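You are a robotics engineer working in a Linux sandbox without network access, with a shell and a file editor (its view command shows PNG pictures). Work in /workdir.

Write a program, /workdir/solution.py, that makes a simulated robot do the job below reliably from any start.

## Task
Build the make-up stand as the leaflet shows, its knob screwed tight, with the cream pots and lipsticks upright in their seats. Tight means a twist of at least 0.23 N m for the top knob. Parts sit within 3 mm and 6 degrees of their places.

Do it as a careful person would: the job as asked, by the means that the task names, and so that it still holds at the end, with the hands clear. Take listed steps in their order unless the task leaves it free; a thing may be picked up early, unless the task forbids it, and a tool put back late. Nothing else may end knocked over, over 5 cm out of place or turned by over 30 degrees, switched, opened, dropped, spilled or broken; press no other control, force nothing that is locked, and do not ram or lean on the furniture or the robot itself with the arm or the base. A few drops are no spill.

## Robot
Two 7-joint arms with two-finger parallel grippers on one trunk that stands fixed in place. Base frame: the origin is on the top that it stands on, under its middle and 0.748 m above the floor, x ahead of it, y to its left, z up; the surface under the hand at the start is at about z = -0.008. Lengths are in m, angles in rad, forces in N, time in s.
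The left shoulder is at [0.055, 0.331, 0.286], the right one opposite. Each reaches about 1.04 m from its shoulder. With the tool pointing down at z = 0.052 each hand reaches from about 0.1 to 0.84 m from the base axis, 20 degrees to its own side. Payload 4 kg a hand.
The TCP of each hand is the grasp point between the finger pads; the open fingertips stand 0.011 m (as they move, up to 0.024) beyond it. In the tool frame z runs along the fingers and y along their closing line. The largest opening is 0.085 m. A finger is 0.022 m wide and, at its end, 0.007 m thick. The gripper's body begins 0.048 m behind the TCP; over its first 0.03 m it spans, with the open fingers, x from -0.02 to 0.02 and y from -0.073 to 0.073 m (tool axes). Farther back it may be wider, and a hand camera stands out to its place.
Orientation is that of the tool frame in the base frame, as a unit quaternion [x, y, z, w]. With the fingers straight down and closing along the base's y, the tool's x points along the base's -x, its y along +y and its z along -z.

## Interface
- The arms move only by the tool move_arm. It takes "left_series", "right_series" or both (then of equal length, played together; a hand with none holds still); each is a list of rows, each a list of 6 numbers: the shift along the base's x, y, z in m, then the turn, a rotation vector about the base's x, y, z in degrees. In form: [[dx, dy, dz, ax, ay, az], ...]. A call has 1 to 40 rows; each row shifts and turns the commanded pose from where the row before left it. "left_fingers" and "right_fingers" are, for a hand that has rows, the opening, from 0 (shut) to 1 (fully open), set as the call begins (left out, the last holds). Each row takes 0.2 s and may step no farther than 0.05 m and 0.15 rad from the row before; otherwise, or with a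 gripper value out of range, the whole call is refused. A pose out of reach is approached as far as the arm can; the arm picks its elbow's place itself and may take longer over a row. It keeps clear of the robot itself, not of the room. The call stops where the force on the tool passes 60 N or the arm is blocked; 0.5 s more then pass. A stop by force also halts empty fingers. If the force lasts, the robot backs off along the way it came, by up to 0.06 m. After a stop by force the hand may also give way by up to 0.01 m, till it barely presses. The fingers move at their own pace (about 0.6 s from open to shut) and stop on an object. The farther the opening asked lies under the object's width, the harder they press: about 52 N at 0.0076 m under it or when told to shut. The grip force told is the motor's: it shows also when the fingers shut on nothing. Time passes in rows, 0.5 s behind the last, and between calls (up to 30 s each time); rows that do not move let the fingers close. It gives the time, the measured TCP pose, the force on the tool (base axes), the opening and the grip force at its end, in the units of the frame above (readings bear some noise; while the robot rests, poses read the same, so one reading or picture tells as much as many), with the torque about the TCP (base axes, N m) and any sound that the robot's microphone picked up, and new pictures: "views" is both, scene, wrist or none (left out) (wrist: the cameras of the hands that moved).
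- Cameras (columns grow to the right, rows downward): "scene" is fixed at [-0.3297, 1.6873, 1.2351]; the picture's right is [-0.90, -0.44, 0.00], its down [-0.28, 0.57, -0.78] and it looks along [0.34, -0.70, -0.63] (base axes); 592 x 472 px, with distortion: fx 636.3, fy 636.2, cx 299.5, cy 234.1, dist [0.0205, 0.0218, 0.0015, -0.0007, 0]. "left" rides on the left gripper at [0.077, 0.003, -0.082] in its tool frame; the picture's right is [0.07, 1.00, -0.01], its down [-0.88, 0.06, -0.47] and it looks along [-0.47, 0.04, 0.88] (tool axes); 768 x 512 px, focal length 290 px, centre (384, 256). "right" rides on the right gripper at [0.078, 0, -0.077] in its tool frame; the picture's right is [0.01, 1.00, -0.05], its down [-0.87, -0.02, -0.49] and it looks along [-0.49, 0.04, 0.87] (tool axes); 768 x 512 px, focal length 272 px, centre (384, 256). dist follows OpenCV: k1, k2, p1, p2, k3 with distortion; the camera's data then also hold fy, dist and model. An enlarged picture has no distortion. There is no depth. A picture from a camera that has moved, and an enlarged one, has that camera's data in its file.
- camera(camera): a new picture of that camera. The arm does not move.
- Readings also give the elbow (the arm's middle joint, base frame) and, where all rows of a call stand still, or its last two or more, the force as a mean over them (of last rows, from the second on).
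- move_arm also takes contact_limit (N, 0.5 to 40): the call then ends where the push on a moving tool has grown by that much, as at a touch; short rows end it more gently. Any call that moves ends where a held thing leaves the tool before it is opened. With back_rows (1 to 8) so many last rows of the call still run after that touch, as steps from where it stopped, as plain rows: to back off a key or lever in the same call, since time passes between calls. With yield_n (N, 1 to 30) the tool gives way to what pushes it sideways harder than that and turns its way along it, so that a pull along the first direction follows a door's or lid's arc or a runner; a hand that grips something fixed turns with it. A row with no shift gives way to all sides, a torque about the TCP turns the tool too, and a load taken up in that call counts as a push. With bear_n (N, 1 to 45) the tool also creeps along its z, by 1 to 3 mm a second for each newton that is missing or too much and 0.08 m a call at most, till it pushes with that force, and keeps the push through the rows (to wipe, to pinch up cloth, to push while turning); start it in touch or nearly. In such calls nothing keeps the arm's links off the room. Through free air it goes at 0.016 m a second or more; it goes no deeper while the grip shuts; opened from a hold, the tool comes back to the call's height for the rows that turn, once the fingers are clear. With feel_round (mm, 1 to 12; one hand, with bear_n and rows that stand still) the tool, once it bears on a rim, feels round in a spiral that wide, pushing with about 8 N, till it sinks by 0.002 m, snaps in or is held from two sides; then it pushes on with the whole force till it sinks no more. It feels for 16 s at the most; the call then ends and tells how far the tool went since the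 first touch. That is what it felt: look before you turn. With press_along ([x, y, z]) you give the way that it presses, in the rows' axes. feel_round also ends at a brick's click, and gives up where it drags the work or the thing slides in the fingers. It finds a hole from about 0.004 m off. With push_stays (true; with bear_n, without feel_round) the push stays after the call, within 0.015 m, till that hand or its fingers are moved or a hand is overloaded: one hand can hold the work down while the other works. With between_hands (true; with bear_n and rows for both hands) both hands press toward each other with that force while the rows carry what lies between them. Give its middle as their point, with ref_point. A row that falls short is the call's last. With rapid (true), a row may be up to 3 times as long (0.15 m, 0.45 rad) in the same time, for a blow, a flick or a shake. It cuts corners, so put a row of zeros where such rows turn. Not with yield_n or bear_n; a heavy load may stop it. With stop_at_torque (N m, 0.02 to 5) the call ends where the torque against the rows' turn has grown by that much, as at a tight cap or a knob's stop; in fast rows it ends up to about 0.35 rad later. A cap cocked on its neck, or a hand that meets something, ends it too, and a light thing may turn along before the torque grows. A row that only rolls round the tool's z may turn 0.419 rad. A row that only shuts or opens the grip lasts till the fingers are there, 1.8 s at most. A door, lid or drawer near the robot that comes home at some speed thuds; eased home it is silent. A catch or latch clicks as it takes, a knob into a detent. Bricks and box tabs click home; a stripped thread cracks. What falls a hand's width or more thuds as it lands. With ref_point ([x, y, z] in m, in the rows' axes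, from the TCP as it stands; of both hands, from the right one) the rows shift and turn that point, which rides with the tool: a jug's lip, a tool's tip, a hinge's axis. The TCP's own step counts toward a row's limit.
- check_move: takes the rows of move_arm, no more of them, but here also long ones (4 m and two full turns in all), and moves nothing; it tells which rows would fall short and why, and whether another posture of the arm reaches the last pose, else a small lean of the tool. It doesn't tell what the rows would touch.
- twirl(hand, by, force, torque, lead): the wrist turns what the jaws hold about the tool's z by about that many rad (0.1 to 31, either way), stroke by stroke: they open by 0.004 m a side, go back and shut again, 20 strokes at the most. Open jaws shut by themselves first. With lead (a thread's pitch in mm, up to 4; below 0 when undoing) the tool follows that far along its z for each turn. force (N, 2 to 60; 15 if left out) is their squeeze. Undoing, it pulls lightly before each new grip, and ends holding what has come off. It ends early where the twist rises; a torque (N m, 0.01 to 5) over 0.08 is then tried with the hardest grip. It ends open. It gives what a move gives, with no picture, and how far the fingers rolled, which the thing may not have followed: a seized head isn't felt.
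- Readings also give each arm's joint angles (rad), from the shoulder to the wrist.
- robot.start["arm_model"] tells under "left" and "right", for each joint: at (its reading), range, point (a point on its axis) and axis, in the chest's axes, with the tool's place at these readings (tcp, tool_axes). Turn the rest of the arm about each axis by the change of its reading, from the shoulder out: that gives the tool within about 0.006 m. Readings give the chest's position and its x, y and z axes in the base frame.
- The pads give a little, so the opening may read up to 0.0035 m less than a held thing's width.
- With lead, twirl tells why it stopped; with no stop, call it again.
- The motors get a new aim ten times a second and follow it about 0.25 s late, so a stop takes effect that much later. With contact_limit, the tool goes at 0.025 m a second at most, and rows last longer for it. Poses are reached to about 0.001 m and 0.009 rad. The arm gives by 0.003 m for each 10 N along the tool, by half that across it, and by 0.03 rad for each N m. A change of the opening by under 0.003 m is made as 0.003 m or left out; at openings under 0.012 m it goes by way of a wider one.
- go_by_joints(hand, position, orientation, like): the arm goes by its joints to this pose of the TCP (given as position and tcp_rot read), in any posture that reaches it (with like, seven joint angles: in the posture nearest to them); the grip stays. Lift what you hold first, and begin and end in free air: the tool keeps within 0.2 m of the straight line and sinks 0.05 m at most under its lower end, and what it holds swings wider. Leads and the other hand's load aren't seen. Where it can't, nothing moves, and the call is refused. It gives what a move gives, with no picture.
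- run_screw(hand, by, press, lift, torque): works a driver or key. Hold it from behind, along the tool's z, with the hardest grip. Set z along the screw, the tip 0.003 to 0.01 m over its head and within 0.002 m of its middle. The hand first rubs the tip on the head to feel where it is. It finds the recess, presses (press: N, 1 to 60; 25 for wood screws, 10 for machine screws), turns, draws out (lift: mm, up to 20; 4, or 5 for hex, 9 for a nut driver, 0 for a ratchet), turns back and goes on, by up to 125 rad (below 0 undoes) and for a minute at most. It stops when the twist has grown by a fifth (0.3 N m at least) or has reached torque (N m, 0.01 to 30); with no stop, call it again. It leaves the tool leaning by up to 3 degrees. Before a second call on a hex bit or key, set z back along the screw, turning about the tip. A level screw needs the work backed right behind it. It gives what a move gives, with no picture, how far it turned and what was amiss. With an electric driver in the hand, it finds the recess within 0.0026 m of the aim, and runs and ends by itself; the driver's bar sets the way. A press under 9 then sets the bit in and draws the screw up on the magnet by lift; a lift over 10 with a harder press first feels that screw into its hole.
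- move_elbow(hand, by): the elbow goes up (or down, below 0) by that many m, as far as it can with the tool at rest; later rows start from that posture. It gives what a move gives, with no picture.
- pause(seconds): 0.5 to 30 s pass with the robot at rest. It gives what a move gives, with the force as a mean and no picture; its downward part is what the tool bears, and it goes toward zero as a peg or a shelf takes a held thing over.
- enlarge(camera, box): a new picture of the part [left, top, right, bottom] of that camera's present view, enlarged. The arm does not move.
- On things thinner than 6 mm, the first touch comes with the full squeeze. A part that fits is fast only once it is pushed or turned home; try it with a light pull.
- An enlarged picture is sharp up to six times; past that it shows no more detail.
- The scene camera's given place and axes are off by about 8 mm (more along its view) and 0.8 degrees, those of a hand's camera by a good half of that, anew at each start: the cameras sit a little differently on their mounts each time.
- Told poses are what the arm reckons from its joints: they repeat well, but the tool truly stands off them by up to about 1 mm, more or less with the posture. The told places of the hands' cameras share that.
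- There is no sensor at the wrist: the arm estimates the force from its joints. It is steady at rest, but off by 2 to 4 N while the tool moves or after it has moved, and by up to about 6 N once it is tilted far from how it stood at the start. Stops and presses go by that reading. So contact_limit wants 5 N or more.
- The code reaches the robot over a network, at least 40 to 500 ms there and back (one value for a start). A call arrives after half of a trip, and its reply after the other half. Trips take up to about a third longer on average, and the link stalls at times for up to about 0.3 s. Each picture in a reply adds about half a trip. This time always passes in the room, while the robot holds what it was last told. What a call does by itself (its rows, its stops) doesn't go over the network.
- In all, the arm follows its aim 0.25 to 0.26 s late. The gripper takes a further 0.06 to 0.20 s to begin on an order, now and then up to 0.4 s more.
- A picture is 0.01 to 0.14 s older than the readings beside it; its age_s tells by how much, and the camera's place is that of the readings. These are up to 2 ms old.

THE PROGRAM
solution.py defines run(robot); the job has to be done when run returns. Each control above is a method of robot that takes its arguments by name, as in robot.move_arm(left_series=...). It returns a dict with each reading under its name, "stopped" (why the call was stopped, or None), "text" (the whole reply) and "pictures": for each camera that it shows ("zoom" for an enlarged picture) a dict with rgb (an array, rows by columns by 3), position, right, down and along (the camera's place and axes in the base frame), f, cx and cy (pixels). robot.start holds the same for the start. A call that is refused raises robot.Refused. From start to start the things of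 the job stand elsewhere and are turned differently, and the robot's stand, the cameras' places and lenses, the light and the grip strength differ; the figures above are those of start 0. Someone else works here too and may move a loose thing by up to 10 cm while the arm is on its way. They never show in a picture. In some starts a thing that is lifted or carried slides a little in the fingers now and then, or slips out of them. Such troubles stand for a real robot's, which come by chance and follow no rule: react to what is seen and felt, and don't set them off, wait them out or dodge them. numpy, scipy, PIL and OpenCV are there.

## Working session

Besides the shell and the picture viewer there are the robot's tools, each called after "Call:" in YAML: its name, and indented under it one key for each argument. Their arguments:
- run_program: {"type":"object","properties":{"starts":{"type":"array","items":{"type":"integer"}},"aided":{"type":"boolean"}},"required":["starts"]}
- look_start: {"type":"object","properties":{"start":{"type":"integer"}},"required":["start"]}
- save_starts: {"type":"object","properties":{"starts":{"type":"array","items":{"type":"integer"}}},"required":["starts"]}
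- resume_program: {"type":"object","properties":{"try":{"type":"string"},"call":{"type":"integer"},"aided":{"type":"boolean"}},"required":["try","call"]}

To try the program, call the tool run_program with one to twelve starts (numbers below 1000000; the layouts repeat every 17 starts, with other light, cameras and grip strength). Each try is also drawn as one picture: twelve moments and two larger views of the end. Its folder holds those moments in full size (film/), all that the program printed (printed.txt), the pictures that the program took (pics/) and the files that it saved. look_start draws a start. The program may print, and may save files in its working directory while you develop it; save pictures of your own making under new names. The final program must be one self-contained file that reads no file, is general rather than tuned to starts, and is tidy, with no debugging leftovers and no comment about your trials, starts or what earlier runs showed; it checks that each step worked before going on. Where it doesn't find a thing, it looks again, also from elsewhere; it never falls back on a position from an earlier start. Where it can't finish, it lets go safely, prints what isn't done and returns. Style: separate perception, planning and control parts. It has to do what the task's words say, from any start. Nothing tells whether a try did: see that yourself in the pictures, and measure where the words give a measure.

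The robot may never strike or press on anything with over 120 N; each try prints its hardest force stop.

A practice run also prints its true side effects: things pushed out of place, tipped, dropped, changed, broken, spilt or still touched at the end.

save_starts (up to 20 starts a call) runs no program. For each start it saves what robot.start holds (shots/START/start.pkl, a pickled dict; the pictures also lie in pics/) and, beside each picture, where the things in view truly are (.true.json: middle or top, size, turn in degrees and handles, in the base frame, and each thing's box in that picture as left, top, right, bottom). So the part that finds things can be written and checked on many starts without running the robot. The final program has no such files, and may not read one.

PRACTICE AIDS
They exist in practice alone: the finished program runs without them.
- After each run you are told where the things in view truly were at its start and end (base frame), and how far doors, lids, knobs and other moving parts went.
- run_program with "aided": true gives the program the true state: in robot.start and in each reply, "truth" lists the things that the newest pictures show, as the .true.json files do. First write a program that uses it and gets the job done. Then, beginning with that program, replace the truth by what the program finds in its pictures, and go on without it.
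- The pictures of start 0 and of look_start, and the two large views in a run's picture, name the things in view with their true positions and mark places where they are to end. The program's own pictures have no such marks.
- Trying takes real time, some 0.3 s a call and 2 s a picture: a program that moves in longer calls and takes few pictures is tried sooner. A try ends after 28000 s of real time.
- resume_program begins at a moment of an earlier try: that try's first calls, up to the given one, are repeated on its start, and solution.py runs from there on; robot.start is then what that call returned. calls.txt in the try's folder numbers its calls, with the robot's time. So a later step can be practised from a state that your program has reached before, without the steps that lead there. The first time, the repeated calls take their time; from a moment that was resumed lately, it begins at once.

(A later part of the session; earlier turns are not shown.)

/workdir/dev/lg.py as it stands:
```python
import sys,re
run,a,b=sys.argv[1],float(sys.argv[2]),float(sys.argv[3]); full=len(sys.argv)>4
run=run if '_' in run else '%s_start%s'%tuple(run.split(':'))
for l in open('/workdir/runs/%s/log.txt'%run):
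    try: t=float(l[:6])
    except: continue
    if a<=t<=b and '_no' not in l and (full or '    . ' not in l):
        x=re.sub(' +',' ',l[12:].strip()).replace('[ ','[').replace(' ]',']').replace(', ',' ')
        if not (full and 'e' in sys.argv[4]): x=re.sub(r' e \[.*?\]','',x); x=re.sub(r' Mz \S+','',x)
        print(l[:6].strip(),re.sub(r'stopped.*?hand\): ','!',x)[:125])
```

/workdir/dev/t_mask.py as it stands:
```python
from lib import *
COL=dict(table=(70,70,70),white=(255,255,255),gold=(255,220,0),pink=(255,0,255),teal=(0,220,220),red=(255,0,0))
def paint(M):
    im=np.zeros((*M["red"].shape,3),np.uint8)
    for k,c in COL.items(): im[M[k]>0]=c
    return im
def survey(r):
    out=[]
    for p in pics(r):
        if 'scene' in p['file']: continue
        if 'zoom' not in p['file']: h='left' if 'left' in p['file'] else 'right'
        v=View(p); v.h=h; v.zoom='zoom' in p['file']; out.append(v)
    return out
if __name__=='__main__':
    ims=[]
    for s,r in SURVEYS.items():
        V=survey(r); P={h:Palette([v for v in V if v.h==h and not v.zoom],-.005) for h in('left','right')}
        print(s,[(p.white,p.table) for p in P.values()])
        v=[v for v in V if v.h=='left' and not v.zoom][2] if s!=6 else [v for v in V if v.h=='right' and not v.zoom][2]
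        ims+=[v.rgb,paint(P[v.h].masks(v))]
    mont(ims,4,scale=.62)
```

```bash
cd /workdir && cat src/h_plan.py
```

```text
# =====================================================================================
# Planning: grasps, transfers, views and the building site
# =====================================================================================

HOVER = 0.07  # how far above a grip the hand stops to look
FULL_WIDTH, LOOKING_WIDTH = 0.085, 0.014  # the largest opening, and one at which the fingers hide little
PASSING_WAY = 0.1  # how far from a part that it is to take over a hand waits
STRADDLING_WIDTH, STRADDLING_WAY = 0.016, 0.035  # the opening at which, and the way by which, they go over a divider


class Hold:
    """A way to grip a part: tool poses in its frame, one for each lean, that take the fingers down to a point.

    The point is given for the part at the pose rest. From there the fingers go on by plunge, perhaps to the table.
    """

    def __init__(self, lowest, yaw, width, leans, beyond=8 * MM, cost=0.0, rest=np.eye(4), plunge=0.0):
        leans = np.array(leans) * DEG
        self.width, self.opening, self.plunge = width, max(width + 0.008, LOOKING_WIDTH), plunge
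        self.costs = cost + leans ** 2
        pads = [pose(lowest + UP * (beyond * math.cos(lean) + 0.011 * abs(math.sin(lean))), tool_axes(yaw, lean)) for lean in leans]
        self.grasps = inverse(rest) @ pads @ pose(UP * (beyond - finger_reach(width)))

    def withdrawn(self, tool, thing, by):
        """A tool that grips a thing, drawn up in the plane of its pads till the fingertips are that far from it."""
        way = unit(UP - tool[:3, 1] * tool[2, 1])
        tips = apply(tool, [(side, 0, finger_reach(self.width)) for side in (-0.011, 0.011)])
        return shifted(tool, way * ((thing.corners @ way).max() - (tips @ way).min() + by))


def holds(thing, u):
    """The ways to grip a part."""
    kind, shape = thing.kind, thing.shape

    def up_to(lean):
        return range(-lean, lean + 1, 10)

    def by_top(depth, lean, axes=UPRIGHT, aside=0, yaw=0, **more):
        _, width, height = np.ptp(shape.corners @ axes.T, axis=0)
        return Hold((aside * u, 0, max(height - depth * u, 4 * MM)), yaw, width, up_to(lean), rest=shape.resting(axes), **more)

    if kind == "foot":
        return [Hold(UP * (POST_TOP - 25) * u, 0, 2 * shape.solids[1].half[1], up_to(40))]
    if "tier" in kind:
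        rim, lowest, small = shape.radius - TIER_WALL * u / 2, TIER_FLOOR * u + 2.5 * MM, kind == "small tier"
        ways = [Hold(heading(turn * DEG) * rim + UP * lowest, (turn + side) * DEG, TIER_WALL * u, up_to(10 if small else 20), beyond=4 * MM)
                for turn in (17, 73) for side in (-90, 90)]
        return ways + [Hold(UP * (HUB_TOP - 8.3) * u, 0, 2 * HUB_HALF * u, up_to(10), beyond=3 * MM, cost=3)] * small
    if "divider" in kind:
        usual = by_top(18 if kind == "long divider" else 16, 40, beyond=6 * MM)
        others = [by_top(16, 50, axes, cost=0.5) for axes in (ON_SIDE, ON_HEAD)]
        end = shape.half[0] / u - 14
        others += [by_top(0, 40, *way, yaw, cost=3, plunge=3.7 * MM) for yaw in (0, math.pi)
                   for way in ((ON_FACE, 0), (ON_FACE, end), (ON_FACE, -end), (ON_FACE @ ON_SIDE, 4))]
    else:
        usual = by_top({"pot": 24, "knob": 17, "lipstick": 26, "sleeve": 18}[kind], 50, beyond=7 * MM)
        others = [by_top(30, 50, axes, cost=0.5) for axes in (ON_SIDE, ON_HEAD)] + [by_top(shape.half[0] / u + 4, 50, ON_SIDE, cost=1.5)]
    return [usual] + [hold for hold in others if thing.tipped and hold.opening < FULL_WIDTH]


def viewing_poses(mount, point, leans, ranges, yaws=range(0, 360, 30)):
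    """Tool poses that show a point in the part of the picture that the fingers leave free. Lean 0 looks straight down."""
    aside = 10 * DEG
    sight = np.array([-math.sin(aside), 0, math.cos(aside)])
    return np.array([pose(point, tool_axes(yaw * DEG, lean * DEG - aside)) @ pose(-mount[:3, 3] - distance * sight)
                     for yaw in yaws for lean in leans for distance in ranges])


def resting_poses(shape, axes, spot):
    """The poses in which a part may be put down on a spot with these axes, turned in any way."""
    span = 360 // (shape.symmetry or 8) if axes is UPRIGHT else 360
    return [upright(*spot, yaw * DEG) @ shape.resting(axes) for yaw in range(0, span, 45)]


Option = namedtuple("Option", "cost arm tool joints")
Transfer = namedtuple("Transfer", "cost arm thing hold grasp joints")
NO_TRANSFER = Transfer(np.inf, *[None] * 5)


def posture_option(arm, joints):
    return Option(0, arm, arm.kinematics.forward(joints[None])[0][0], joints)


def by_cost(choices):
    """Those of the choices that are possible, the cheapest first."""
    return sorted((choice for choice in choices if choice.cost < np.inf), key=lambda choice: choice.cost)


def hands_apart(*transfers):
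    """The gap between the open hands of two transfers when both are at the thing."""
    one, other = (hand_balls(transfer.hold.opening) for transfer in transfers)
    return (norm(apply(transfers[0].grasp, one[:, None, :3]) - apply(transfers[1].grasp, other[:, :3])) - one[:, 3:] - other[:, 3]).min()


def effort(joints, others):
    return 0.3 * np.abs(joints - others).max(-1)


class Planner:
    """Chooses arms, grasps and postures. One arm works at a time while the other rests out of its way.

    variety is how much chance adds to the costs, so that what has failed is not done again in just the same way.
    It also lets the fingers go into tighter places.
    """

    def __init__(self, arms):
        self.arms, self.variety, self.chance = arms, 0.0, np.random.default_rng(0)
        self.trunk = MAST + [(arm.kinematics.shoulder * [1, 1, 0], arm.kinematics.shoulder, 0.062) for arm in arms]

    def space(self, scene, but=None):
        return Space(scene.room, [thing for thing in scene.things() if thing is not but], self.trunk)

    def other(self, arm):
        return self.arms[arm is self.arms[0]]

    def reach(self, arm, space, balls, other_joints=None):
        other = self.other(arm)
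        rods = arm_rods(other.kinematics, other.rest if other_joints is None else other_joints)
        return Reach(arm.kinematics, space.with_rods(rods), balls)

    def start_cost(self, arm, joints):
        """What it takes to get an arm to these postures, and the other one out of its way."""
        other = self.other(arm)
        return effort(joints, arm.joints) + effort(other.joints, other.rest) + self.variety * self.chance.random(joints.shape[:-1])

    def options(self, arm, space, tools, balls, rise=0.0, least=MM):
        """An option for each tool pose, of endless cost if the arm cannot take it."""
        joints, costs = self.reach(arm, space, balls).postures(tools, rise, least)
        return [Option(cost, arm, *rest) for cost, *rest in zip(costs + self.start_cost(arm, joints), tools, joints)]

    def rests(self, arm, space):
        """Options for an arm to wait high up, drawn in and turned outward."""
        shoulder = arm.kinematics.shoulder
        sides = [(side * DEG, yaw * DEG) for side in range(-90, 91, 30) for yaw in (-90, 0, 90)]
        tools = np.array([pose(shoulder + heading(side) * 0.28 + UP * 0.17, tool_axes(side + yaw)) for side, yaw in sides])
        joints, costs = self.reach(arm, space, hand_balls(0.06), self.other(arm).joints).postures(tools, least=0.025)
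        costs += [abs(side - math.copysign(1, shoulder[1])) + 0.1 * abs(yaw) + min(self.variety, 1) * self.chance.random() for side, yaw in sides]
        return by_cost(Option(cost, arm, *rest) for cost, *rest in zip(costs, tools, joints))

    def looks(self, space, point, leans, ranges, arms):
        """Options to look at a point with an empty hand."""
        return by_cost(option for arm in arms for option in self.options(
            arm, space, viewing_poses(arm.mount, point, leans, ranges), hand_balls(LOOKING_WIDTH), least=0.025))

    def side_looks(self, scene, holder):
        """Options for the other hand to look at a load along the line in which the fingers close on it."""
        arm, held = self.other(holder), holder.held
        space = self.space(scene).with_rods(arm_rods(holder.kinematics, holder.joints))
        screens, options = scene.near(held) + [holder.hand], []
        for option in self.looks(space, held.middle, (35, 50, 65), (0.25, 0.35, 0.45), [arm]):
            view = arm.outlook(option.tool)
            worth = abs(unit(held.middle - view.eye) @ holder.pose[:3, 1]) * in_sight(held.corners, view, screens).mean()
            options.append(option._replace(cost=option.cost + 6 * crowding(worth, 0.15, 0.9)))
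        return by_cost(options)

    def overviews(self, scene, interest, visited, radius, inset):
        """The options to look down on each new spot that is within radius of one of interest, and by inset within the table."""
        spots = np.mgrid[-0.2:0.9:0.05, -1:1.05:0.05].reshape(2, -1).T
        apart, away = (np.min([np.full(len(spots), np.inf)] + [norm(spots - point[:2]) for point in points], axis=0)
                       for points in (visited, interest))
        costs = away + sum(0.3 * norm(spots - point) for point in visited[-1:])
        space, inside = self.space(scene), np.array([cv2.pointPolygonTest(scene.room.border, tuple(spot), True) for spot in spots])
        for index in sorted(np.flatnonzero((apart > 0.13) & (away < radius) & (inside > inset)), key=costs.__getitem__):
            arms = [arm for arm in self.arms if norm(spots[index] - arm.kinematics.shoulder[:2]) < 0.75]
            yield self.looks(space, np.r_[spots[index], scene.room.level], [0], [0.53, 0.44], [arm for arm in arms if not arm.load] or arms)

    def grips(self, arm, space, hold, frame, symmetry, rise):
        """Postures and costs for gripping a part at a pose, indexed by the hold's lean and by the part's like turns."""
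        tools = frame @ like_turns(symmetry) @ hold.grasps[:, None]
        least = MM * (1 - min(2 * self.variety, 2.5))
        joints, costs = self.reach(arm, space, hand_balls(hold.opening)).postures(tools.reshape(-1, 4, 4), rise, least)
        slope = 2 * crowding(1 - np.abs(tools[..., 2, 1]), 0.1, 0.85)
        return joints.reshape(*tools.shape[:2], 7), costs.reshape(tools.shape[:2]) + slope

    def transfers(self, scene, things, goals, rise):
        """For each of the things, the best transfer to each of the goals."""
        table, placings = [[NO_TRANSFER] * len(goals) for _ in things], {}
        for row, thing in zip(table, things):
            space, symmetry = self.space(scene, but=thing), thing.shape.symmetry
            for arm, hold in itertools.product(self.arms, holds(thing, scene.unit)):
                picks, pick_costs = self.grips(arm, space, hold, thing.pose, symmetry, HOVER)
                pick_costs = pick_costs + hold.costs[:, None] + self.start_cost(arm, picks)
                for column, goal in enumerate(goals if pick_costs.min() < np.inf else []):
                    if hold.plunge and abs(goal[2, 1]) < 0.9:  # let go from its edges, it would topple
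                        continue
                    key = arm, hold.grasps.tobytes(), column
                    if key not in placings:
                        placings[key] = self.grips(arm, space, hold, goal, symmetry, rise)
                    puts, put_costs = placings[key]
                    costs = pick_costs[:, :, None] + put_costs[:, None] + effort(picks[:, :, None], puts[:, None])
                    lean, turn, _ = np.unravel_index(costs.argmin(), costs.shape)
                    if costs.min() < row[column].cost:
                        grasp = like_turns(symmetry)[turn] @ hold.grasps[lean]
                        row[column] = Transfer(costs.min(), arm, thing, hold, grasp, picks[lean, turn])
        return table

    def pickings(self, scene, thing):
        """Transfers that only pick a thing up: the best for each arm and hold with which that can be done."""
        space, symmetry = self.space(scene, but=thing), thing.shape.symmetry
        for arm, hold in itertools.product(self.arms, holds(thing, scene.unit)):
            picks, costs = self.grips(arm, space, hold, thing.pose, symmetry, HOVER)
            costs = costs + hold.costs[:, None] + self.start_cost(arm, picks)
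            lean, turn = np.unravel_index(costs.argmin(), costs.shape)
            if costs.min() < np.inf:
                yield Transfer(costs.min(), arm, thing, hold, like_turns(symmetry)[turn] @ hold.grasps[lean], picks[lean, turn])

    def grippable(self, scene, thing):
        return any(self.pickings(scene, thing))

    def can_grip(self, scene, transfer):
        """Whether the grip of a transfer is possible with its thing where that is now."""
        tool, balls = transfer.thing.pose @ transfer.grasp, hand_balls(transfer.hold.opening)
        return bool(by_cost(self.options(transfer.arm, self.space(scene, but=transfer.thing), tool[None], balls, least=-3 * MM)))

    def pairings(self, scene, places):
        """Loose parts matched to places of one step, as (transfer, place), the cheapest first."""
        things = scene.stock(places[0].kind)
        goals = [scene.goal(place) for place in places]
        table = self.transfers(scene, things, goals, max(places[0].entry + 0.03, HOVER))
        costs = np.reshape([[min(transfer.cost, 99) for transfer in row] for row in table], (len(things), len(places)))
        pairs = [(table[row][column], places[column]) for row, column in zip(*linear_sum_assignment(costs))]
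        return sorted((pair for pair in pairs if pair[0].cost < np.inf), key=lambda pair: pair[0].cost)

    def free_spots(self, scene, radius, near):
        """Spots among the kit with bare table to a radius round them, the nearest to a point first."""
        level, space = scene.room.level, self.space(scene)
        spots = np.mgrid[0.16:0.66:0.03, -0.75:0.76:0.03, level:level + 1].reshape(3, -1).T
        ring = [0.6 * radius * heading(turn * 45 * DEG) for turn in range(8)]
        spots = spots[space.top_within(spots[:, None] + ring, 0.35 * radius + 0.03).max(1) < level + 0.004]
        away = norm(spots - scene.stand[:3, 3]) - radius
        spots = spots[(away > scene.shapes["large tier"].radius + 0.05) & (away < 0.4)]
        awkward = np.min([np.abs(norm((spots - arm.kinematics.shoulder)[:, :2]) - 0.45) for arm in self.arms], axis=0)
        cramped, chosen = space.top_within(spots, 0.08) > level + 0.1, []
        for spot in spots[np.argsort(norm((spots - near)[:, :2]) + 2 * np.maximum(awkward - 0.08, 0) + 0.3 * cramped)]:
            chosen += [spot] if all(norm(spot - other) > 0.08 for other in chosen) else []
        return chosen[:12]

    def staging(self, scene, things, places=()):
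        """A transfer of one of the things to a free spot, and that goal; or None.

        From there it can be taken to one of the places. Failing that, a tipped thing is set as upright as it can be.
        """
        for thing in things:
            without, makeshifts = scene.without([thing]), []
            spots = self.free_spots(without, thing.shape.radius, thing.middle)
            for axes in [UPRIGHT] + [ON_SIDE, ON_FACE] * thing.tipped:
                for spot in spots:
                    elsewhere = bool(norm((spot - thing.middle)[:2]) > 0.08)
                    if not (elsewhere or (places and thing.tipped)):
                        continue
                    goals, ends = resting_poses(thing.shape, axes, spot), [scene.goal(place) for place in places]
                    ends += [] if axes is UPRIGHT else resting_poses(thing.shape, UPRIGHT, spot)
                    moves = [move for move in zip(self.transfers(scene, [thing], goals, HOVER)[0], goals) if move[0].cost < np.inf]
                    onward = self.transfers(without, [thing.at(goal) for _, goal in moves], ends, HOVER)
                    costs = [move[0].cost + min((transfer.cost for transfer in row), default=0) for move, row in zip(moves, onward)]
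                    if min(costs, default=np.inf) < np.inf:
                        return moves[np.argmin(costs)]
                    makeshifts += moves * (thing.tipped and elsewhere)
                if makeshifts:
                    return min(makeshifts, key=lambda move: move[0].cost)
        return None

    def relay(self, scene, thing, places):
        """How to pass a thing that can only be gripped by its edges to the other hand, for one of the places; or None.

        That is the transfer that picks it up, the option at which it is offered, and the transfer that takes it over.
        """
        space, choices = self.space(scene, but=thing), []
        firsts = list(itertools.takewhile(lambda transfer: transfer.hold.plunge, by_cost(self.pickings(scene, thing))))
        spots = self.free_spots(scene.without([thing]), thing.shape.radius, thing.middle)
        seconds = []
        for arm, hold in itertools.product(self.arms, holds(thing, scene.unit)[:2] if firsts else []):
            placing = np.min([self.grips(arm, space, hold, scene.goal(place), 2, HOVER)[1] for place in places], axis=(0, 2), initial=8)
            seconds += [Transfer(cost, arm, thing, hold, turn @ grasp, None)
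                        for turn in like_turns(2) for cost, grasp in zip(placing + hold.costs, hold.grasps)]
        for first in firsts:
            for second in by_cost(second._replace(cost=first.cost + second.cost + 2 * crowding(hands_apart(first, second), 0.004, 0.02))
                                  for second in seconds if second.arm is not first.arm)[:1]:
                choices += itertools.islice(filter(None, (self._meeting(space, first, second, spot) for spot in spots)), 3)
        return min(choices, key=lambda choice: choice[2].cost, default=None)

    def _meeting(self, space, first, second, spot):
        """The best relay of two transfers above a spot, or None. The second one gets the posture in which its hand waits."""
        up, across = -unit(first.grasp[:3, 2] + second.grasp[:3, 2]), unit(first.grasp[:3, 2] - second.grasp[:3, 2])
        frames = np.array([pose(spot + UP * height, rot_z(yaw * DEG) @ rot_y(tilt * DEG) @ [across, np.cross(up, across), up])
                           for height in (0.08, 0.16) for yaw in range(0, 360, 30) for tilt in (-30, 0, 30)])
        offers, takings = (self.options(each.arm, space, frames @ each.grasp, hand_balls(each.hold.opening), least=0.03)
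                           for each in (first, second))
        ways = [2 * effort(offer.joints, first.joints) + 8 * norm(offer.tool[:3, 3] - first.thing.middle) for offer in offers]
        costs = np.array([offer.cost + taking.cost for offer, taking in zip(offers, takings)]) + ways
        for index in np.argsort(costs)[:np.isfinite(costs).sum()]:
            offer, (_, taker, tool, joints) = offers[index], takings[index]
            reach = Reach(taker.kinematics, space.with_rods(arm_rods(offer.arm.kinematics, offer.joints)[:2]), hand_balls(second.hold.opening))
            waiting = reach.straight(joints, -PASSING_WAY * tool[:3, 2], 0.025)
            if waiting is not None and reach.clearance(joints[None])[0] > 0.025:
                return first, offer, second._replace(cost=second.cost + costs[index], joints=waiting)
        return None

    def shove(self, scene, thing):
        """Options for shut fingers to come down behind or on a thing, and a shift that slides it into the open; or None."""
        space, core, balls = self.space(scene, but=thing), apply(thing.pose, thing.shape.core), hand_balls(0.0)

        def room(shifts):
            return min((other.distance(core + np.reshape(shifts, (-1, 1, 3))).min() for other in scene.near(thing)), default=1)

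        choices = []
        for turn in np.radians(range(0, 360, 15)):
            shifts = np.linspace(0, 0.06, 7)[:, None] * heading(turn)
            if room(shifts) < min(room(shifts[0]), 0) - MM:
                continue
            behind, aside, below = ((thing.corners - thing.middle) @ rot_z(turn)).min(0)
            gain = self.grippable(scene.without([thing]), thing.at(shifted(thing.pose, shifts[5]))) + 20 * min(room(shifts[5]), 0.05)
            for ahead, side in itertools.product((behind - 0.016, -0.2 * behind, -0.6 * behind), (0, 0.6, -0.6)):
                lowest = thing.middle + rot_z(turn) @ [ahead, side * aside, below + 1.5 * MM]
                tools = np.vstack([Hold(lowest, turn + yaw * DEG, 0.0, (-30, 0, 30), beyond=0).grasps for yaw in range(0, 360, 90)])
                tools = tools[np.all([space.hand_clearance(shifted(tools, shift), balls) > 0 for shift in shifts], axis=0)]
                if len(tools) and (ahead < 0 or norm((core - lowest)[:, :2]).min() < 8 * MM):
                    options = by_cost(option._replace(cost=option.cost + norm(option.tool[:2, 2])) for arm in self.arms
                                      for option in self.options(arm, space, tools, balls, HOVER, 0))
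                    choices += [(option.cost + abs(side) - 2 * gain, options, shifts[-1]) for option in options[:1]]
        return min(choices, key=lambda choice: choice[0])[1:] if choices else None

    def screwing(self, scene):
        """Options for one hand to straddle a long divider and for the other to turn the knob, or None."""
        knob = scene.part_at(scene.knob_place)
        hold = holds(knob, scene.unit)[0]
        space, choices = self.space(scene.supposing(filled=[place for place in scene.filled if not place.proud])), []
        for turner in self.arms:
            tools = knob.pose @ like_turns(0) @ hold.grasps[hold.costs.argmin()]
            turning = by_cost(self.options(turner, space, tools, hand_balls(hold.opening), HOVER))
            if not turning or space.hand_clearance(tools, hand_balls(hold.opening)).min() < MM:
                continue
            start = min(turning, key=lambda option: abs(option.joints[6]) + option.cost)
            axis = start.tool[:3, 3] + np.outer([0.05, 0.11, 0.17, 0.3], UP)
            swept = space.with_rods([(axis[0], axis[1], 0.08), (axis[2], axis[3], 0.125)])
            tools = np.array([scene.part_at(place).pose @ pose(np.array([30, 0, 33]) * scene.unit, tool_axes(side, lean * math.cos(side)))
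                              @ pose(-0.017 * UP) for place in scene.filled if place.kind == "long divider"
                              for side in (0, math.pi) for lean in np.radians([40, 50, 60, 70])])
            holder = self.other(turner)
            joints, costs = self.reach(holder, swept, hand_balls(STRADDLING_WIDTH), start.joints).postures(
                tools @ pose(-STRADDLING_WAY * UP), 0.04)
            reached = holder.kinematics.follow(joints, tools)[1]
            choices += [(option.cost + start.cost, option, start) for option in by_cost(
                Option(cost, holder, *rest) for cost, *rest in zip(np.where(reached, costs, np.inf), tools, joints))]
        return min(choices, key=lambda choice: choice[0])[1:] if choices else None

    @staticmethod
    def in_the_way(scene, stand):
        """The loose things that have to go before the stand can be built at a pose."""
        def gap_to(thing):
            return norm((thing.corners - stand[:3, 3])[:, :2]).min()

        radii = {"large tier": scene.shapes["foot"].radius, "foot": -1}
        return [thing for thing in scene.loose + scene.racks if
                gap_to(thing) < radii.get(thing.kind, scene.shapes["large tier"].radius) + 0.012]

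    def extra_moves(self, scene, stand, most):
        """How many moves beyond the leaflet's it takes to build the stand at a pose, if fewer than most."""
        cleared = self.in_the_way(scene, stand)
        extra = len(cleared)
        scene = scene.without(cleared + scene.stock("foot")).supposing(stand=stand, filled=scene.steps[0])
        for places in scene.steps[1:]:
            kind, served = places[0].kind, [place for _, place in self.pairings(scene, places)]
            extra += (len(scene.stock(kind)) - len(served)) * (3 if "divider" in kind else 1.2)
            scene = scene.without(scene.stock(kind)).supposing(filled=scene.filled + places)
            if extra >= most or not all(self.grippable(scene, scene.part_at(place)) for place in places if place not in served) or \
                    (places[0].proud and not self.screwing(scene)):
                note("site fails at", kind, extra, len(served))  #dev
                return np.inf
        return extra

    def shut_in(self, scene):
        """The loose parts that can be gripped now, but no longer when the stand has grown up to their step."""
        def at_its_step(thing):
            last = max(index for index, place in enumerate(scene.places) if place.kind == thing.kind)
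            return scene.supposing(filled=scene.places[:last + 1], loose=[], stand=shifted(
                scene.stand, 5 * MM * unit((thing.middle - scene.stand[:3, 3]) * [1, 1, 0])))

        return [thing for thing in scene.loose if thing.shape.radius < 0.025 and not self.grippable(at_its_step(thing), thing)
                and self.grippable(scene, thing)]

    def hindrances(self, scene, things):
        """The loose parts next to those of the things that cannot be gripped for such parts, the nearest first."""
        hemmed_in = [thing for thing in things if not self.grippable(scene, thing) and self.grippable(scene.supposing(loose=[]), thing)]
        return [other for thing in hemmed_in for other in sorted(scene.near(thing), key=lambda other: other.distance(thing.corners).min())
                if other in scene.loose]

    def site(self, scene, foot):
        """The pose at which to build the stand: where the foot is, unless another saves work."""
        def clutter(stand):
            return sum(1 if thing.shape.radius < 0.025 else 99 for thing in self.in_the_way(scene, stand))

        best = foot.pose
        least = self.extra_moves(scene, best, 20) if clutter(best) < 20 else np.inf
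        if least <= 1:
            return best
        level = scene.room.level
        spots = np.mgrid[0.24:0.55:0.02, -0.5:0.51:0.02, level:level + 1].reshape(3, -1).T
        spots = spots[self.space(scene.supposing(loose=[], racks=[])).top_within(spots, 0.09) < level + 0.004]
        strain = np.max([np.abs(norm((spots - arm.kinematics.shoulder)[:, :2]) - 0.46) for arm in self.arms], axis=0)
        ranks = np.array([clutter(pose(spot)) for spot in spots]) + 10 * strain + norm(spots - foot.pose[:3, 3])
        tried = []
        for spot in spots[[index for index in np.argsort(ranks) if ranks[index] < 20]]:
            if len(tried) >= 10 or any(norm(spot - other) < 0.05 for other in tried) or clutter(pose(spot)) + 1 >= least:
                continue
            tried.append(spot)
            bare = scene.without(self.in_the_way(scene, pose(spot)))
            for stand in (upright(*spot, yaw * DEG) for yaw in (0, 45)):
                if clutter(stand) + 1 < least and self.transfers(bare, [foot], [stand], HOVER)[0][0].cost < np.inf:
                    extra = 1 + self.extra_moves(scene, stand, min(least - 1, 20))
                    note("site", spot, yaw_of(stand), extra)  #dev
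                    best, least = (stand, extra) if extra < least else (best, least)
        return best
```

```bash
cd /workdir && cat src/k_handler.py; python dev/lg.py 041:51 0 460 | cut -c1-180 | grep -v FIT | tail -40
```

```text
# =====================================================================================
# Control: picking up, putting down and screwing
# =====================================================================================

class Handler(Scout):
    """Handles parts, guided by the camera of the hand that does it."""

    # Where to try after each look if a part does not go in: mm across and along the fingers' closing line.
    NUDGES = [[(0, 0), (0, 0), (1, 0), (-1, 0)],
              [(0, 0), (0, 0.8), (0, -0.8), (2, 0), (-2, 0)],
              [(0, 0), (1.2, 0.8), (-1.2, -0.8), (1.2, -0.8), (-1.2, 0.8)]]
    TIGHT, TWIST_NOISE = 0.24, 0.1  # N m
    STROKE, PITCH = 4.8, 1.25  # of the wrist in rad, of the knob's thread in mm

    def _hover(self, options, height, opening=None, **manner):
        """Goes to a height above the first of the options that can be reached, and returns that option."""
        tools = [raised(option.tool, height) for option in options[:12]]
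        above = [option._replace(tool=tool, joints=option.arm.kinematics.follow([option.joints], tool[None], 6)[0][0])
                 for option, tool in zip(options, tools)]
        taken = self.go(above, opening, **manner)
        return taken._replace(tool=raised(taken.tool, -height))

    def _views_of(self, arm, thing, thorough=False):
        """A close view of a thing below the hand, and before that one from aside if it may sit askew."""
        views, above = [], arm.pose
        shifts = [above[:3, 1] * side + UP * up for up in (0, 0.05) for side in (0.08, -0.08, 0.05, -0.05)]
        if (thorough or may_sit_askew(thing)) and self.shift(arm, shifts):
            views.append(arm.look(thing.corners))
            arm.move(above)
        return views + [arm.look(thing.corners)]

    def _refind(self, thing, views, first):
        found = refound(self.scene.settled(thing) if first else thing, views, self.scene.near(thing), first)
        if not found:
            self.scene.lose([thing])
            raise Trouble(f"the {thing.kind} is no longer where it was")
        thing.pose = self.scene.settled(found).pose

    def pick(self, transfer):
        _, arm, thing, hold, grasp, joints = transfer
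        note("PICK", arm.name, thing.kind, thing.middle, "cost %.1f lean %.0f" % (transfer.cost, 180 - tilt_of(grasp) / DEG))  #dev
        self._hover([Option(0, arm, thing.pose @ grasp, joints)], HOVER, hold.opening, wary=len(self.scene.filled) < 2)
        self.check_below(arm)
        planned = thing.pose
        self._refind(thing, self._views_of(arm, thing), first=True)
        if gap(planned, thing.pose)[1] > 20 * DEG or not self.planner.can_grip(self.scene, transfer):
            raise Trouble(f"the {thing.kind} needs another grip than it seemed to")
        arm.move(hold.withdrawn(thing.pose @ grasp, thing, 0.01))
        self._refind(thing, [arm.look(thing.corners)], first=False)
        arm.move(hold.withdrawn(thing.pose @ grasp, thing, 0.003))
        if arm.feel(raised(thing.pose @ grasp, -hold.plunge)) > 3 * MM:
            raise Missed(f"the fingers met something on their way to the {thing.kind}")
        load = thing.at(inverse(arm.pose) @ thing.pose)
        if not (arm.grip_gently if thing.kind == "pot" else arm.grip)(hold.width):
            arm.open_to(hold.opening)
            raise Missed(f"the fingers did not get hold of the {thing.kind}")
        self.scene.lose([thing])
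        arm.load, arm.hold = load, hold
        arm.move(raised(arm.pose, 0.012), raised(arm.pose, 0.04))

    def hand_over(self, offer, transfer):
        """Passes a load to the other hand."""
        giver, (_, taker, _, hold, grasp, joints) = offer.arm, transfer
        note("HAND OVER", giver.name, offer.tool[:3, 3], "cost %.1f" % transfer.cost, giver.joints, offer.joints)  #dev
        self.go([offer])
        self._check_load(giver)
        self.go([posture_option(taker, joints)], hold.opening, make_way=False)
        taker.way_out, thing, views = taker.pose, giver.held, []
        for way in (0.07, 0.04):
            taker.move(thing.pose @ grasp @ pose(-way * UP))
            views.append(taker.look(thing.corners))
            thing = as_shown(thing, views, [giver.hand])
            if not thing:
                raise Trouble(f"the {transfer.thing.kind} is not to be seen in the hand that should hold it")
        taker.move(thing.pose @ grasp @ pose(-0.028 * UP))
        if taker.feel(thing.pose @ grasp) > 3 * MM or not taker.grip(hold.width):
            raise Trouble(f"the {taker.name} hand did not get hold of the {thing.kind}")
        taker.way_out = giver.load = None
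        taker.load, taker.hold = thing.at(inverse(taker.pose) @ thing.pose), hold
        giver.open_to(giver.hold.opening)
        giver.move(giver.pose @ pose(-0.06 * UP))

    def shove(self, thing, options, shift):
        """Slides a thing along with shut fingers, which push it from behind or else bear on it."""
        _, arm, tool, _ = self._hover(options, HOVER, 0.0)
        note("SHOVE", arm.name, thing.kind, shift, apply(inverse(thing.pose), apply(tool, UP * .024)))  #dev
        self.scene.lose([thing])
        on_top = (apply(tool, UP * finger_reach(0)) - thing.middle) @ shift > 0
        arm.feel(raised(tool, -3 * MM * on_top))
        for way in [-4.5 * MM * UP] * int(on_top) + [shift, 0.008 * (UP - unit(shift))]:
            arm.feel(shifted(arm.pose, way), 15)

    def _check_load(self, arm, may_slide=True, in_doubt=False):
        """Looks how the load sits in the fingers. It counts as having slid only if that fits clearly better.

        Where that is in doubt, the other hand's camera has to tell: the hand's own sees a divider only edge on, for one.
        """
        held, others = arm.held, self.scene.near(arm.held)
        view = arm.look(held.corners, of_load=True)
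        fit = steady_in_grip(held, view, others, arm.pose)
        if "divider" in held.kind and not arm.hold.plunge:
            in_doubt |= fit.weakest < 0.5
        elif may_slide and fit.weakest < 0.8:
            slid = slid_in_grip(held, view, others, arm.pose)
            if slid.support > 0.97 * fit.support and slid.quality + slid.weakest > fit.quality + fit.weakest + 0.2:
                in_doubt |= slid.quality * slid.count < 1.1 * fit.quality * fit.count
                note("SLID", in_doubt)  #dev
                fit = slid
        if may_slide and in_doubt and held.shape.radius < 0.06 and (side_view := self._view_from_aside(arm)):
            slid = slid_in_grip(held, side_view, others, arm.pose)
            fit = steady_in_grip(held.at(slid.pose), view, others, arm.pose) if slid.quality > 0.6 else fit
        if fit.quality > 0.3 or fit.count < 20:
            arm.load = held.at(inverse(arm.pose) @ fit.pose)

    def _view_from_aside(self, holder):
        """A close view of an arm's load from the other hand, or None if that cannot get one."""
        try:
            arm = self.go(self.planner.side_looks(self.scene, holder), LOOKING_WIDTH, make_way=False).arm
        except NoRoute:
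            return None
        view = arm.look(holder.held.corners, 0.02)
        view.screens.append(holder.hand)
        self.rest(arm)
        return view

    def _carry(self, arm, goal, symmetry, height):
        """Takes the load to a height above a goal, and returns the like turn in which it arrives."""
        tools = goal @ like_turns(symmetry) @ inverse(arm.load.pose)
        options = self.planner.options(arm, self.planner.space(self.scene), tools, hand_balls(arm.hold.opening), height, -3 * MM)
        return inverse(goal) @ self._hover(by_cost(options), height).tool @ arm.load.pose

    @staticmethod
    def _lower(arm, goal, entry):
        """Takes the load down to a goal, by feel from where it may meet something."""
        tool = goal @ inverse(arm.load.pose)
        if arm.pose[2, 3] > tool[2, 3] + entry + 0.015:
            arm.move(raised(tool, entry + 0.012))
        arm.move(raised(tool, entry + 0.004))
        arm.feel(raised(tool, -MM))

    @staticmethod
    def release(arm):
        """Lets go of the load, lifts the fingers clear of it, and returns it."""
        thing, arm.load = arm.held, None
        arm.open_to(arm.hold.opening)
        arm.rise_to(arm.hold.withdrawn(arm.pose, thing, 0.02)[2, 3])
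        return thing

    def set_down(self, arm, goal):
        """Stands the load on the table."""
        note("SET DOWN", arm.name, arm.load.kind, goal[:3, 3])  #dev
        goal = goal @ self._carry(arm, goal, arm.load.shape.symmetry, 0.04)
        self._check_load(arm)
        self._lower(arm, goal, 0.01)
        self._check_load(arm, may_slide="divider" not in arm.load.kind)
        if (gap(arm.held.pose, goal) > [5 * MM, 5 * DEG]).any():
            raise Trouble(f"something is in the way where the {arm.load.kind} was to stand")
        self.scene.take_in(self.release(arm))

    def _sight_stand(self, arm, place):
        """Finds the stand anew with the loaded hand above a place. A tier in the hand has to be held aside for that."""
        scene, above = self.scene, arm.pose
        anchors = [scene.part_at(anchor) for anchor in scene.anchors(place)]
        if "tier" in place.kind:
            marks = [anchors[0].corners[::9], apply(scene.stand, np.outer(np.linspace(110, STUD_TOP, 9), UP) * scene.unit)]
            shifts = [heading(turn * DEG) * way for turn in range(0, 360, 30) for way in (0.1, 0.14, 0.18)]
            self.shift(arm, sorted(shifts, key=lambda shift: 3 * norm(shift) - sum(
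                in_sight(points, arm.outlook(shifted(above, shift))).mean() for points in marks)))
            if place.kind == "large tier":
                self.check_below(arm)
        for anchor in scene.anchors(place):
            if not scene.sight_stand(anchor, place, arm.look(scene.telling_corners(anchor))):
                raise Trouble(f"the {anchor.kind} is not where it was")
        if arm.pose is not above:
            arm.move(above)

    def _work_in(self, arm, place, goal, nudges):
        """Lowers the load at each of the nudges till it is down, or so deep that it will settle. Tells whether it is."""
        closing, entry, enough = arm.pose[:3, 1], place.entry, 2.5 * MM
        for across, along in nudges:
            self._lower(arm, shifted(goal, (across * np.cross(closing, UP) + along * closing) * MM), entry)
            self._check_load(arm, may_slide=place.kind == "pot")
            entry = arm.held.pose[2, 3] - goal[2, 3]
            note("DOWN", place.kind, across, along, "off", (difference(arm.held.pose, goal) / np.repeat([MM, DEG], 3)).round(1))  #dev
            if entry < enough:
                return True
            enough = np.clip(0.3 * (place.entry - place.proud), 2.5 * MM, 8 * MM)
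            arm.rise_to(arm.pose[2, 3] + 0.008)
        return False

    def insert(self, arm, place):
        """Puts the load into its place on the stand."""
        scene = self.scene
        note("INSERT", arm.name, place.kind, scene.places.index(place))  #dev
        turn = self._carry(arm, scene.goal(place), arm.load.shape.symmetry, place.entry + 0.03)
        height = arm.pose[2, 3]
        for attempt, nudges in enumerate(self.NUDGES):
            self._check_load(arm, in_doubt=attempt > 0)
            self._sight_stand(arm, place)
            goal = scene.goal(place) @ turn
            if self._work_in(arm, place, goal, nudges):
                break
            arm.rise_to(height)
        else:
            raise Trouble(f"the {place.kind} does not go into its place")
        part = self.release(arm).at(goal)
        others = scene.near(part)
        scene.filled.append(place)
        for thorough in (False, True):
            found = as_shown(part, self._views_of(arm, part, thorough), others)
            note("LEFT", place.kind, "off", (difference((found or part).pose, goal) / np.repeat([MM, DEG], 3)).round(1))  #dev
            if found and scene.sits_well(found, place):
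                return
        scene.filled.remove(place)
        if not found:
            raise Dropped(part, "did not stay in its place")
        scene.take_in(found)
        raise Trouble(f"the {place.kind} does not sit well")

    def _straddle(self, option):
        """Puts the fingers loosely round a long divider, which keeps the stand from turning."""
        scene, arm = self.scene, option.arm
        tier = scene.steps[1][0]
        tool = inverse(scene.stand) @ option.tool
        self.go([option._replace(tool=option.tool @ pose(-STRADDLING_WAY * UP))], STRADDLING_WIDTH)
        if not scene.sight_stand(tier, Place("hand", tool), arm.look(scene.telling_corners(tier)), least=0.35):
            raise Trouble("the large tier is not where it was")
        arm.move(scene.stand @ tool @ pose(-STRADDLING_WAY * UP))
        arm.way_out = arm.pose
        if arm.feel(scene.stand @ tool) > 5 * MM:
            raise Trouble("the fingers met something on their way to hold the stand")
        arm.open_to(7.5 * MM)

    def tighten(self, place):
        """Screws the knob down with one hand while the other holds the stand."""
        scene, plan = self.scene, self.planner.screwing(self.scene)
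        if not plan:
            raise NoRoute("the hands have no room to screw the knob down")
        holding, turning = plan
        arm, hold = turning.arm, holds(scene.part_at(place), scene.unit)[0]
        note("TIGHTEN", arm.name, holding.cost, turning.cost)  #dev
        self._straddle(holding)
        self._hover([turning], HOVER, hold.opening, make_way=False)
        axes, grip_height = turning.tool[:3, :3], hold.grasps[hold.costs.argmin()][2, 3]
        free_twists, twists = [], []
        knob = self._sight_knob(arm, place)
        arm.move(hold.withdrawn(pose(knob + UP * grip_height, axes), scene.part_at(place).at(pose(knob)), 0.005))
        for _ in range(16):
            arm.roll(arm.room_to_roll() - self.STROKE - 0.5, 0.4)
            if arm.feel(pose(knob + UP * grip_height, tool_axes(yaw_of(arm.pose)))) > 3 * MM or not arm.grip(hold.width, hardest=True):
                raise Trouble("the fingers did not get hold of the knob")
            free_twists.append(arm.twist)
            sink = min(self.STROKE / (2 * math.pi) * self.PITCH * scene.unit, max(knob[2] - scene.part_at(place).pose[2, 3], 0))
            arm.roll(self.STROKE, 0.12, sink, stop_at_torque=0.3)
            free_twists += [] if arm.stopped else [arm.twist]
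            tight = arm.stopped and self._gets_tight(arm, twists, np.median(free_twists))
            arm.open_to(hold.opening)
            if tight:
                arm.rise_to(arm.pose[2, 3] + HOVER)
                if self._sight_knob(arm, place)[2] > scene.part_at(place).pose[2, 3] + 3 * MM:
                    raise Trouble("the knob binds before it is down")
                return
            knob = knob - UP * sink
        raise Trouble("the knob does not get tight")

    def _gets_tight(self, arm, twists, zero):
        """Inches the knob round till the mean of the latest twists shows beyond doubt that it is tight. Tells whether it did."""
        for twist in arm.inch_round():
            twists.append(twist - zero)
            if any(np.mean(twists[-count:]) > self.TIGHT + 2.5 * self.TWIST_NOISE / math.sqrt(count) for count in range(3, len(twists) + 1)):
                note("TIGHT", np.array(twists[-8:]))  #dev
                return True
        return False

    def _sight_knob(self, arm, place):
        """Where the knob is on its thread."""
        scene, tier = self.scene, self.scene.anchors(place)[0]
        if not scene.sight_stand(tier, place, arm.look(scene.telling_corners(tier)), range(-12, 7, 3)):
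            raise Trouble("the small tier is not where it was")
        seated, others = scene.part_at(place), scene.built(but=place)
        view = arm.look(seated.corners, 0.02)
        start = slide([seated.at(raised(seated.pose, up)) for up in np.arange(0, place.proud + 2 * MM, MM)], view, others, 0.5 * MM)
        fit = Fit(start, [view], [0.0005, 0.0005, 0.002, 0.003, 0.003, 0.003], others, 2 * MM, spacing=fine_spacing(start))
        shot("knob", view, seated, fit, others)  #dev
        if not bears_out(fit, seated, view, others, 0.35):
            scene.filled.remove(place)
            raise Dropped(seated, "has come off")
        return fit.pose[:3, 3]

    def back_off(self, arm):
        """Takes an arm out of whatever it was doing."""
        if arm.way_out is not None:
            way_out, arm.way_out = arm.way_out, None
            arm.open_to(STRADDLING_WIDTH)
            arm.move(way_out)
        elif not arm.load and arm.squeeze > 0.5:
            arm.open_to(arm.width + 0.01)


237.8 site fails at long divider 7.0 2
237.8 site [0.36 0.42 -0.009] 0.0 inf
237.8 site fails at pot 5.2 2
237.8 site [0.36 0.42 -0.009] 0.7853981633974484 inf
237.8 site fails at long divider 4.0 3
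237.8 site [0.3 0.46 -0.009] 0.0 inf
237.8 site fails at long divider 4.0 3
237.8 site [0.3 0.46 -0.009] 0.7853981633974484 inf
237.8 site fails at long divider 8.0 2
237.8 site [0.4 0.36 -0.009] 0.0 inf
237.8 site fails at long divider 5.0 3
237.8 site [0.4 0.36 -0.009] 0.7853981633974484 inf
237.8 site fails at long divider 5.0 3
237.8 site [0.44 0.4 -0.009] 0.0 inf
237.8 site fails at long divider 8.0 2
237.8 site [0.44 0.4 -0.009] 0.7853981633974484 inf
237.8 SITE [0.258 0.446 -0.009] 1.5961083222999168
237.8 PICK left pot [0.39 0.455 0.01] cost 0.6 lean 0
276.1 SET DOWN left pot [0.43 0.36 -0.009]
299.2 PICK left large tier [0.441 0.755 0.006] cost 1.4 lean 20
316.5 INSERT left large tier 1
342.0 DOWN large tier 0 0 off [0.3 -0.4 1.8 0. 0.5 0.1]
345.7 LEFT large tier off [0.5 -0.3 1.2 -0. 0.2 0.1]
345.7 PICK left long divider [0.284 0.701 0.018] cost 0.6 lean 10
364.8 INSERT left long divider 2
368.7 DROPPING long divider [0.325 0.59 0.22]
370.1 TROUBLE the long divider slipped out of the fingers
378.0 search 0 {'long divider': 1} 0 0
383.4 search 2 {'long divider': 1} 0 1
387.6 search 4 {} 0 0
387.6 found long divider [0.317 0.61 0.033] yaw -172 tilt 90.1 [np.float64(1.0)]
387.6 PICK left long divider [0.261 0.728 0.02] cost 0.7 lean 10
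410.3 INSERT left long divider 2
422.4 DOWN long divider 0 0 off [-0.2 0.6 0.2 0.1 -0. 0.2]
428.6 LEFT long divider off [1.1 0.2 1. 0. -0.2 0.1]
428.6 PICK left long divider [0.239 0.758 0.017] cost 0.7 lean 20
447.4 INSERT left long divider 3
447.4 DROPPING long divider [0.239 0.757 0.059]
448.9 TROUBLE the long divider slipped out of the fingers
459.4 search 0 {'long divider': 1} 0 0
```

```bash
cd /workdir && cat dev/replay.py | head -60; ls runs/ | tail -8; ls runs/041_start51 | head -30; cat dev/t_relay.py
```

```text
import json
from t_mask import *
class FakeRobot:
    def __init__(s,n): s.start=pickle.load(open('/workdir/shots/%d/start.pkl'%(n%17),'rb'))
def load_scout(run,name='scene'):
    d=pickle.load(open(f'{run}/{name}.pkl','rb')); s=Scout(FakeRobot(int(run.split('start')[1])))
    room=Room(d['level'],s.free); room.tops,room.border=d['tops'],d['border']; sc=s.scene=Scene(room,d['scale'])
    sc.loose=[Thing(k,sc.shapes[k],p) for k,p in d['loose']]; sc.racks=[Thing('rack',sc.shapes['rack'],p) for p in d['racks']]
    sc.filled=[sc.places[i] for i in d['filled']]; sc.stand=d['stand']
    for a in s.arms:
        vars(a).update(d['arms'][a.name]); p=Palette.__new__(Palette); p.cast=np.zeros((3,2)); vars(p).update(a.palette); a.palette=p
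    return s
def overviews(run,s,first=0,last=9999):
    fs=[f for f in sorted(glob.glob(run+'/pics/*.png'),key=lambda f:int(os.path.basename(f).split('_')[0])) if first<int(os.path.basename(f).split('_')[0])<last]; out=[]
    for f,g in zip(fs,fs[1:]):
        if 'zoom' not in f and 'scene' not in f and 'zoom' in g:
            a=s.arms['right' in f]; p,z=load(f),load(g)
            if abs(z['f']/p['f']-768/436)>.02: continue
            a.pose=told_camera(p)@inverse(a.mount); a.width=.014
            for x in (p,z): v=a._view(x); v.file=x['file']; out.append(v)
    return out
def plot(s,things=None):
    sp=s.planner.space(s.scene); H=sp.maps[...,0]*1e-4-s.scene.room.level
    return cv2.applyColorMap(np.uint8(np.sqrt(np.clip(H/.4,0,1))*255),cv2.COLORMAP_TURBO)[::-1,::-1,::-1][70:680,80:1000].copy()
def load_shot(run,n,name='end'):
    s=load_scout(run,name); d=pickle.load(open(f'{run}/o/{n:03d}.pkl','rb')); K=s.scene.shapes
    for j in glob.glob(run+'/pics/*.json'):
        q=json.load(open(j))
        if 'position' in q and norm(np.array(q['position'])-d['told'][:3,3])<2e-4 and abs(q.get('f',d['f'])-d['f'])<.2: break
    v=View(load(j[:-4]+'png')); v.camera=d['camera']
    a=min(s.arms,key=lambda a:np.abs(d['told']@a.correction-d['camera']).max()); v.masks=a.palette.masks(v)
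    v.screens=[Thing(k,hand_shape(round(2*(-y-.0035),5),MM) if k=='hand' else K[k],p) for k,p,y in d['screens']]
    F=sorted(glob.glob(run+'/pics/*.png'),key=lambda f:int(os.path.basename(f).split('_')[0])); w=v.before=View(load(F[F.index(j[:-4]+'png')-1]),a.correction)
    w.masks=a.palette.masks(w); w.screens=[t.at(w.told@inverse(v.told)@t.pose) for t in v.screens]
    return s,v,Thing(d['thing'][0],K[d['thing'][0]],d['thing'][1]),[Thing(k,K[k],p) for k,p in d['others']],d['fit']
if __name__=='__main__':
    run=sys.argv[1]; s=load_scout(run); V=overviews(run,s); kind=sys.argv[2]
    S=Survey(s.scene.shapes,s.scene.room.level,Counter({kind:9}),[])
    for v in V: S.add(v)
    for q,t in sorted(S.sightings,key=lambda x:tuple(x[1].middle.round(2))): print('%.2f'%q,t.middle,round(tilt_of(t.pose),1))
    print('single',[t.middle for t in S.single])
    mont([x for v in V[1::2][:6] for x in (v.rgb,paint(v.masks))],4,scale=.55)
040_start62
041_start49
041_start51
041_start52
041_start57
041_start58
041_start59
041_start60
calls.txt
end.pkl
film
film.png
log.txt
o
pics
printed.txt
scene.pkl
solution.py
trouble1.pkl
trouble10.pkl
trouble11.pkl
trouble12.pkl
trouble13.pkl
trouble14.pkl
trouble15.pkl
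trouble2.pkl
trouble3.pkl
trouble4.pkl
trouble5.pkl
trouble6.pkl
trouble7.pkl
trouble8.pkl
trouble9.pkl
truth.jsonl
from replay import *
import time
rng=np.random.default_rng(int(sys.argv[1]))
runs=sorted(glob.glob('/workdir/runs/03[34]_start*'))+sorted(glob.glob('/workdir/runs/040_start*'))
for run in runs[int(sys.argv[1])%2::2]:
  for kind,n in (('long divider',2),('short divider',12)):
    s=load_scout(run,'scene'); sc=s.scene; sc.stand=pickle.load(open(run+'/end.pkl','rb'))['stand']
    for a in s.arms: a.joints=a.rest
    k=n+rng.integers(4); sc.filled=[p for i,p in enumerate(sc.places[:n+4]) if i!=k]; used={p.kind for p in sc.filled}
    sc.loose=[t for t in sc.loose if t.kind not in used and t not in s.planner.in_the_way(sc,sc.stand)]
    sh=sc.shapes[kind]
    while True:
        c=sc.racks[rng.integers(len(sc.racks))].middle[:2]+rng.normal(0,.06,2)
        t=Thing(kind,sh,upright(*c,sc.room.level,rng.uniform(0,7))@sh.resting(ON_FACE)@like_turns(2)[rng.integers(2)])
        if min(o.distance(apply(t.pose,sh.core)).min() for o in sc.things())>.008: break
    sc.loose.append(t); t0=time.process_time(); r=s.planner.relay(sc,t,sc.open_places())
    print(run[-2:],kind[:5],t.middle[:2].round(2),'cpu %.1f'%(time.process_time()-t0),end=' ')
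    if r:
        f,o,g=r; H=holds(t,sc.unit)
        print(f.arm.name,'hold',[i for i,h in enumerate(H) if np.allclose(h.grasps[0],f.hold.grasps[0])],'lean %.0f'%(180-tilt_of(t.pose@f.grasp)/DEG),'at',o.tool[:3,3].round(2),'lean %.0f'%(180-tilt_of(o.tool)/DEG),'dq %.1f'%np.abs(o.joints-f.joints).max(),'T lean %.0f'%(180-tilt_of(g.grasp)/DEG),'gap %.0f'%(1e3*hands_apart(f,g)),'cost %.1f'%g.cost)
    else: print('NONE',s.planner.grippable(sc,t))
```

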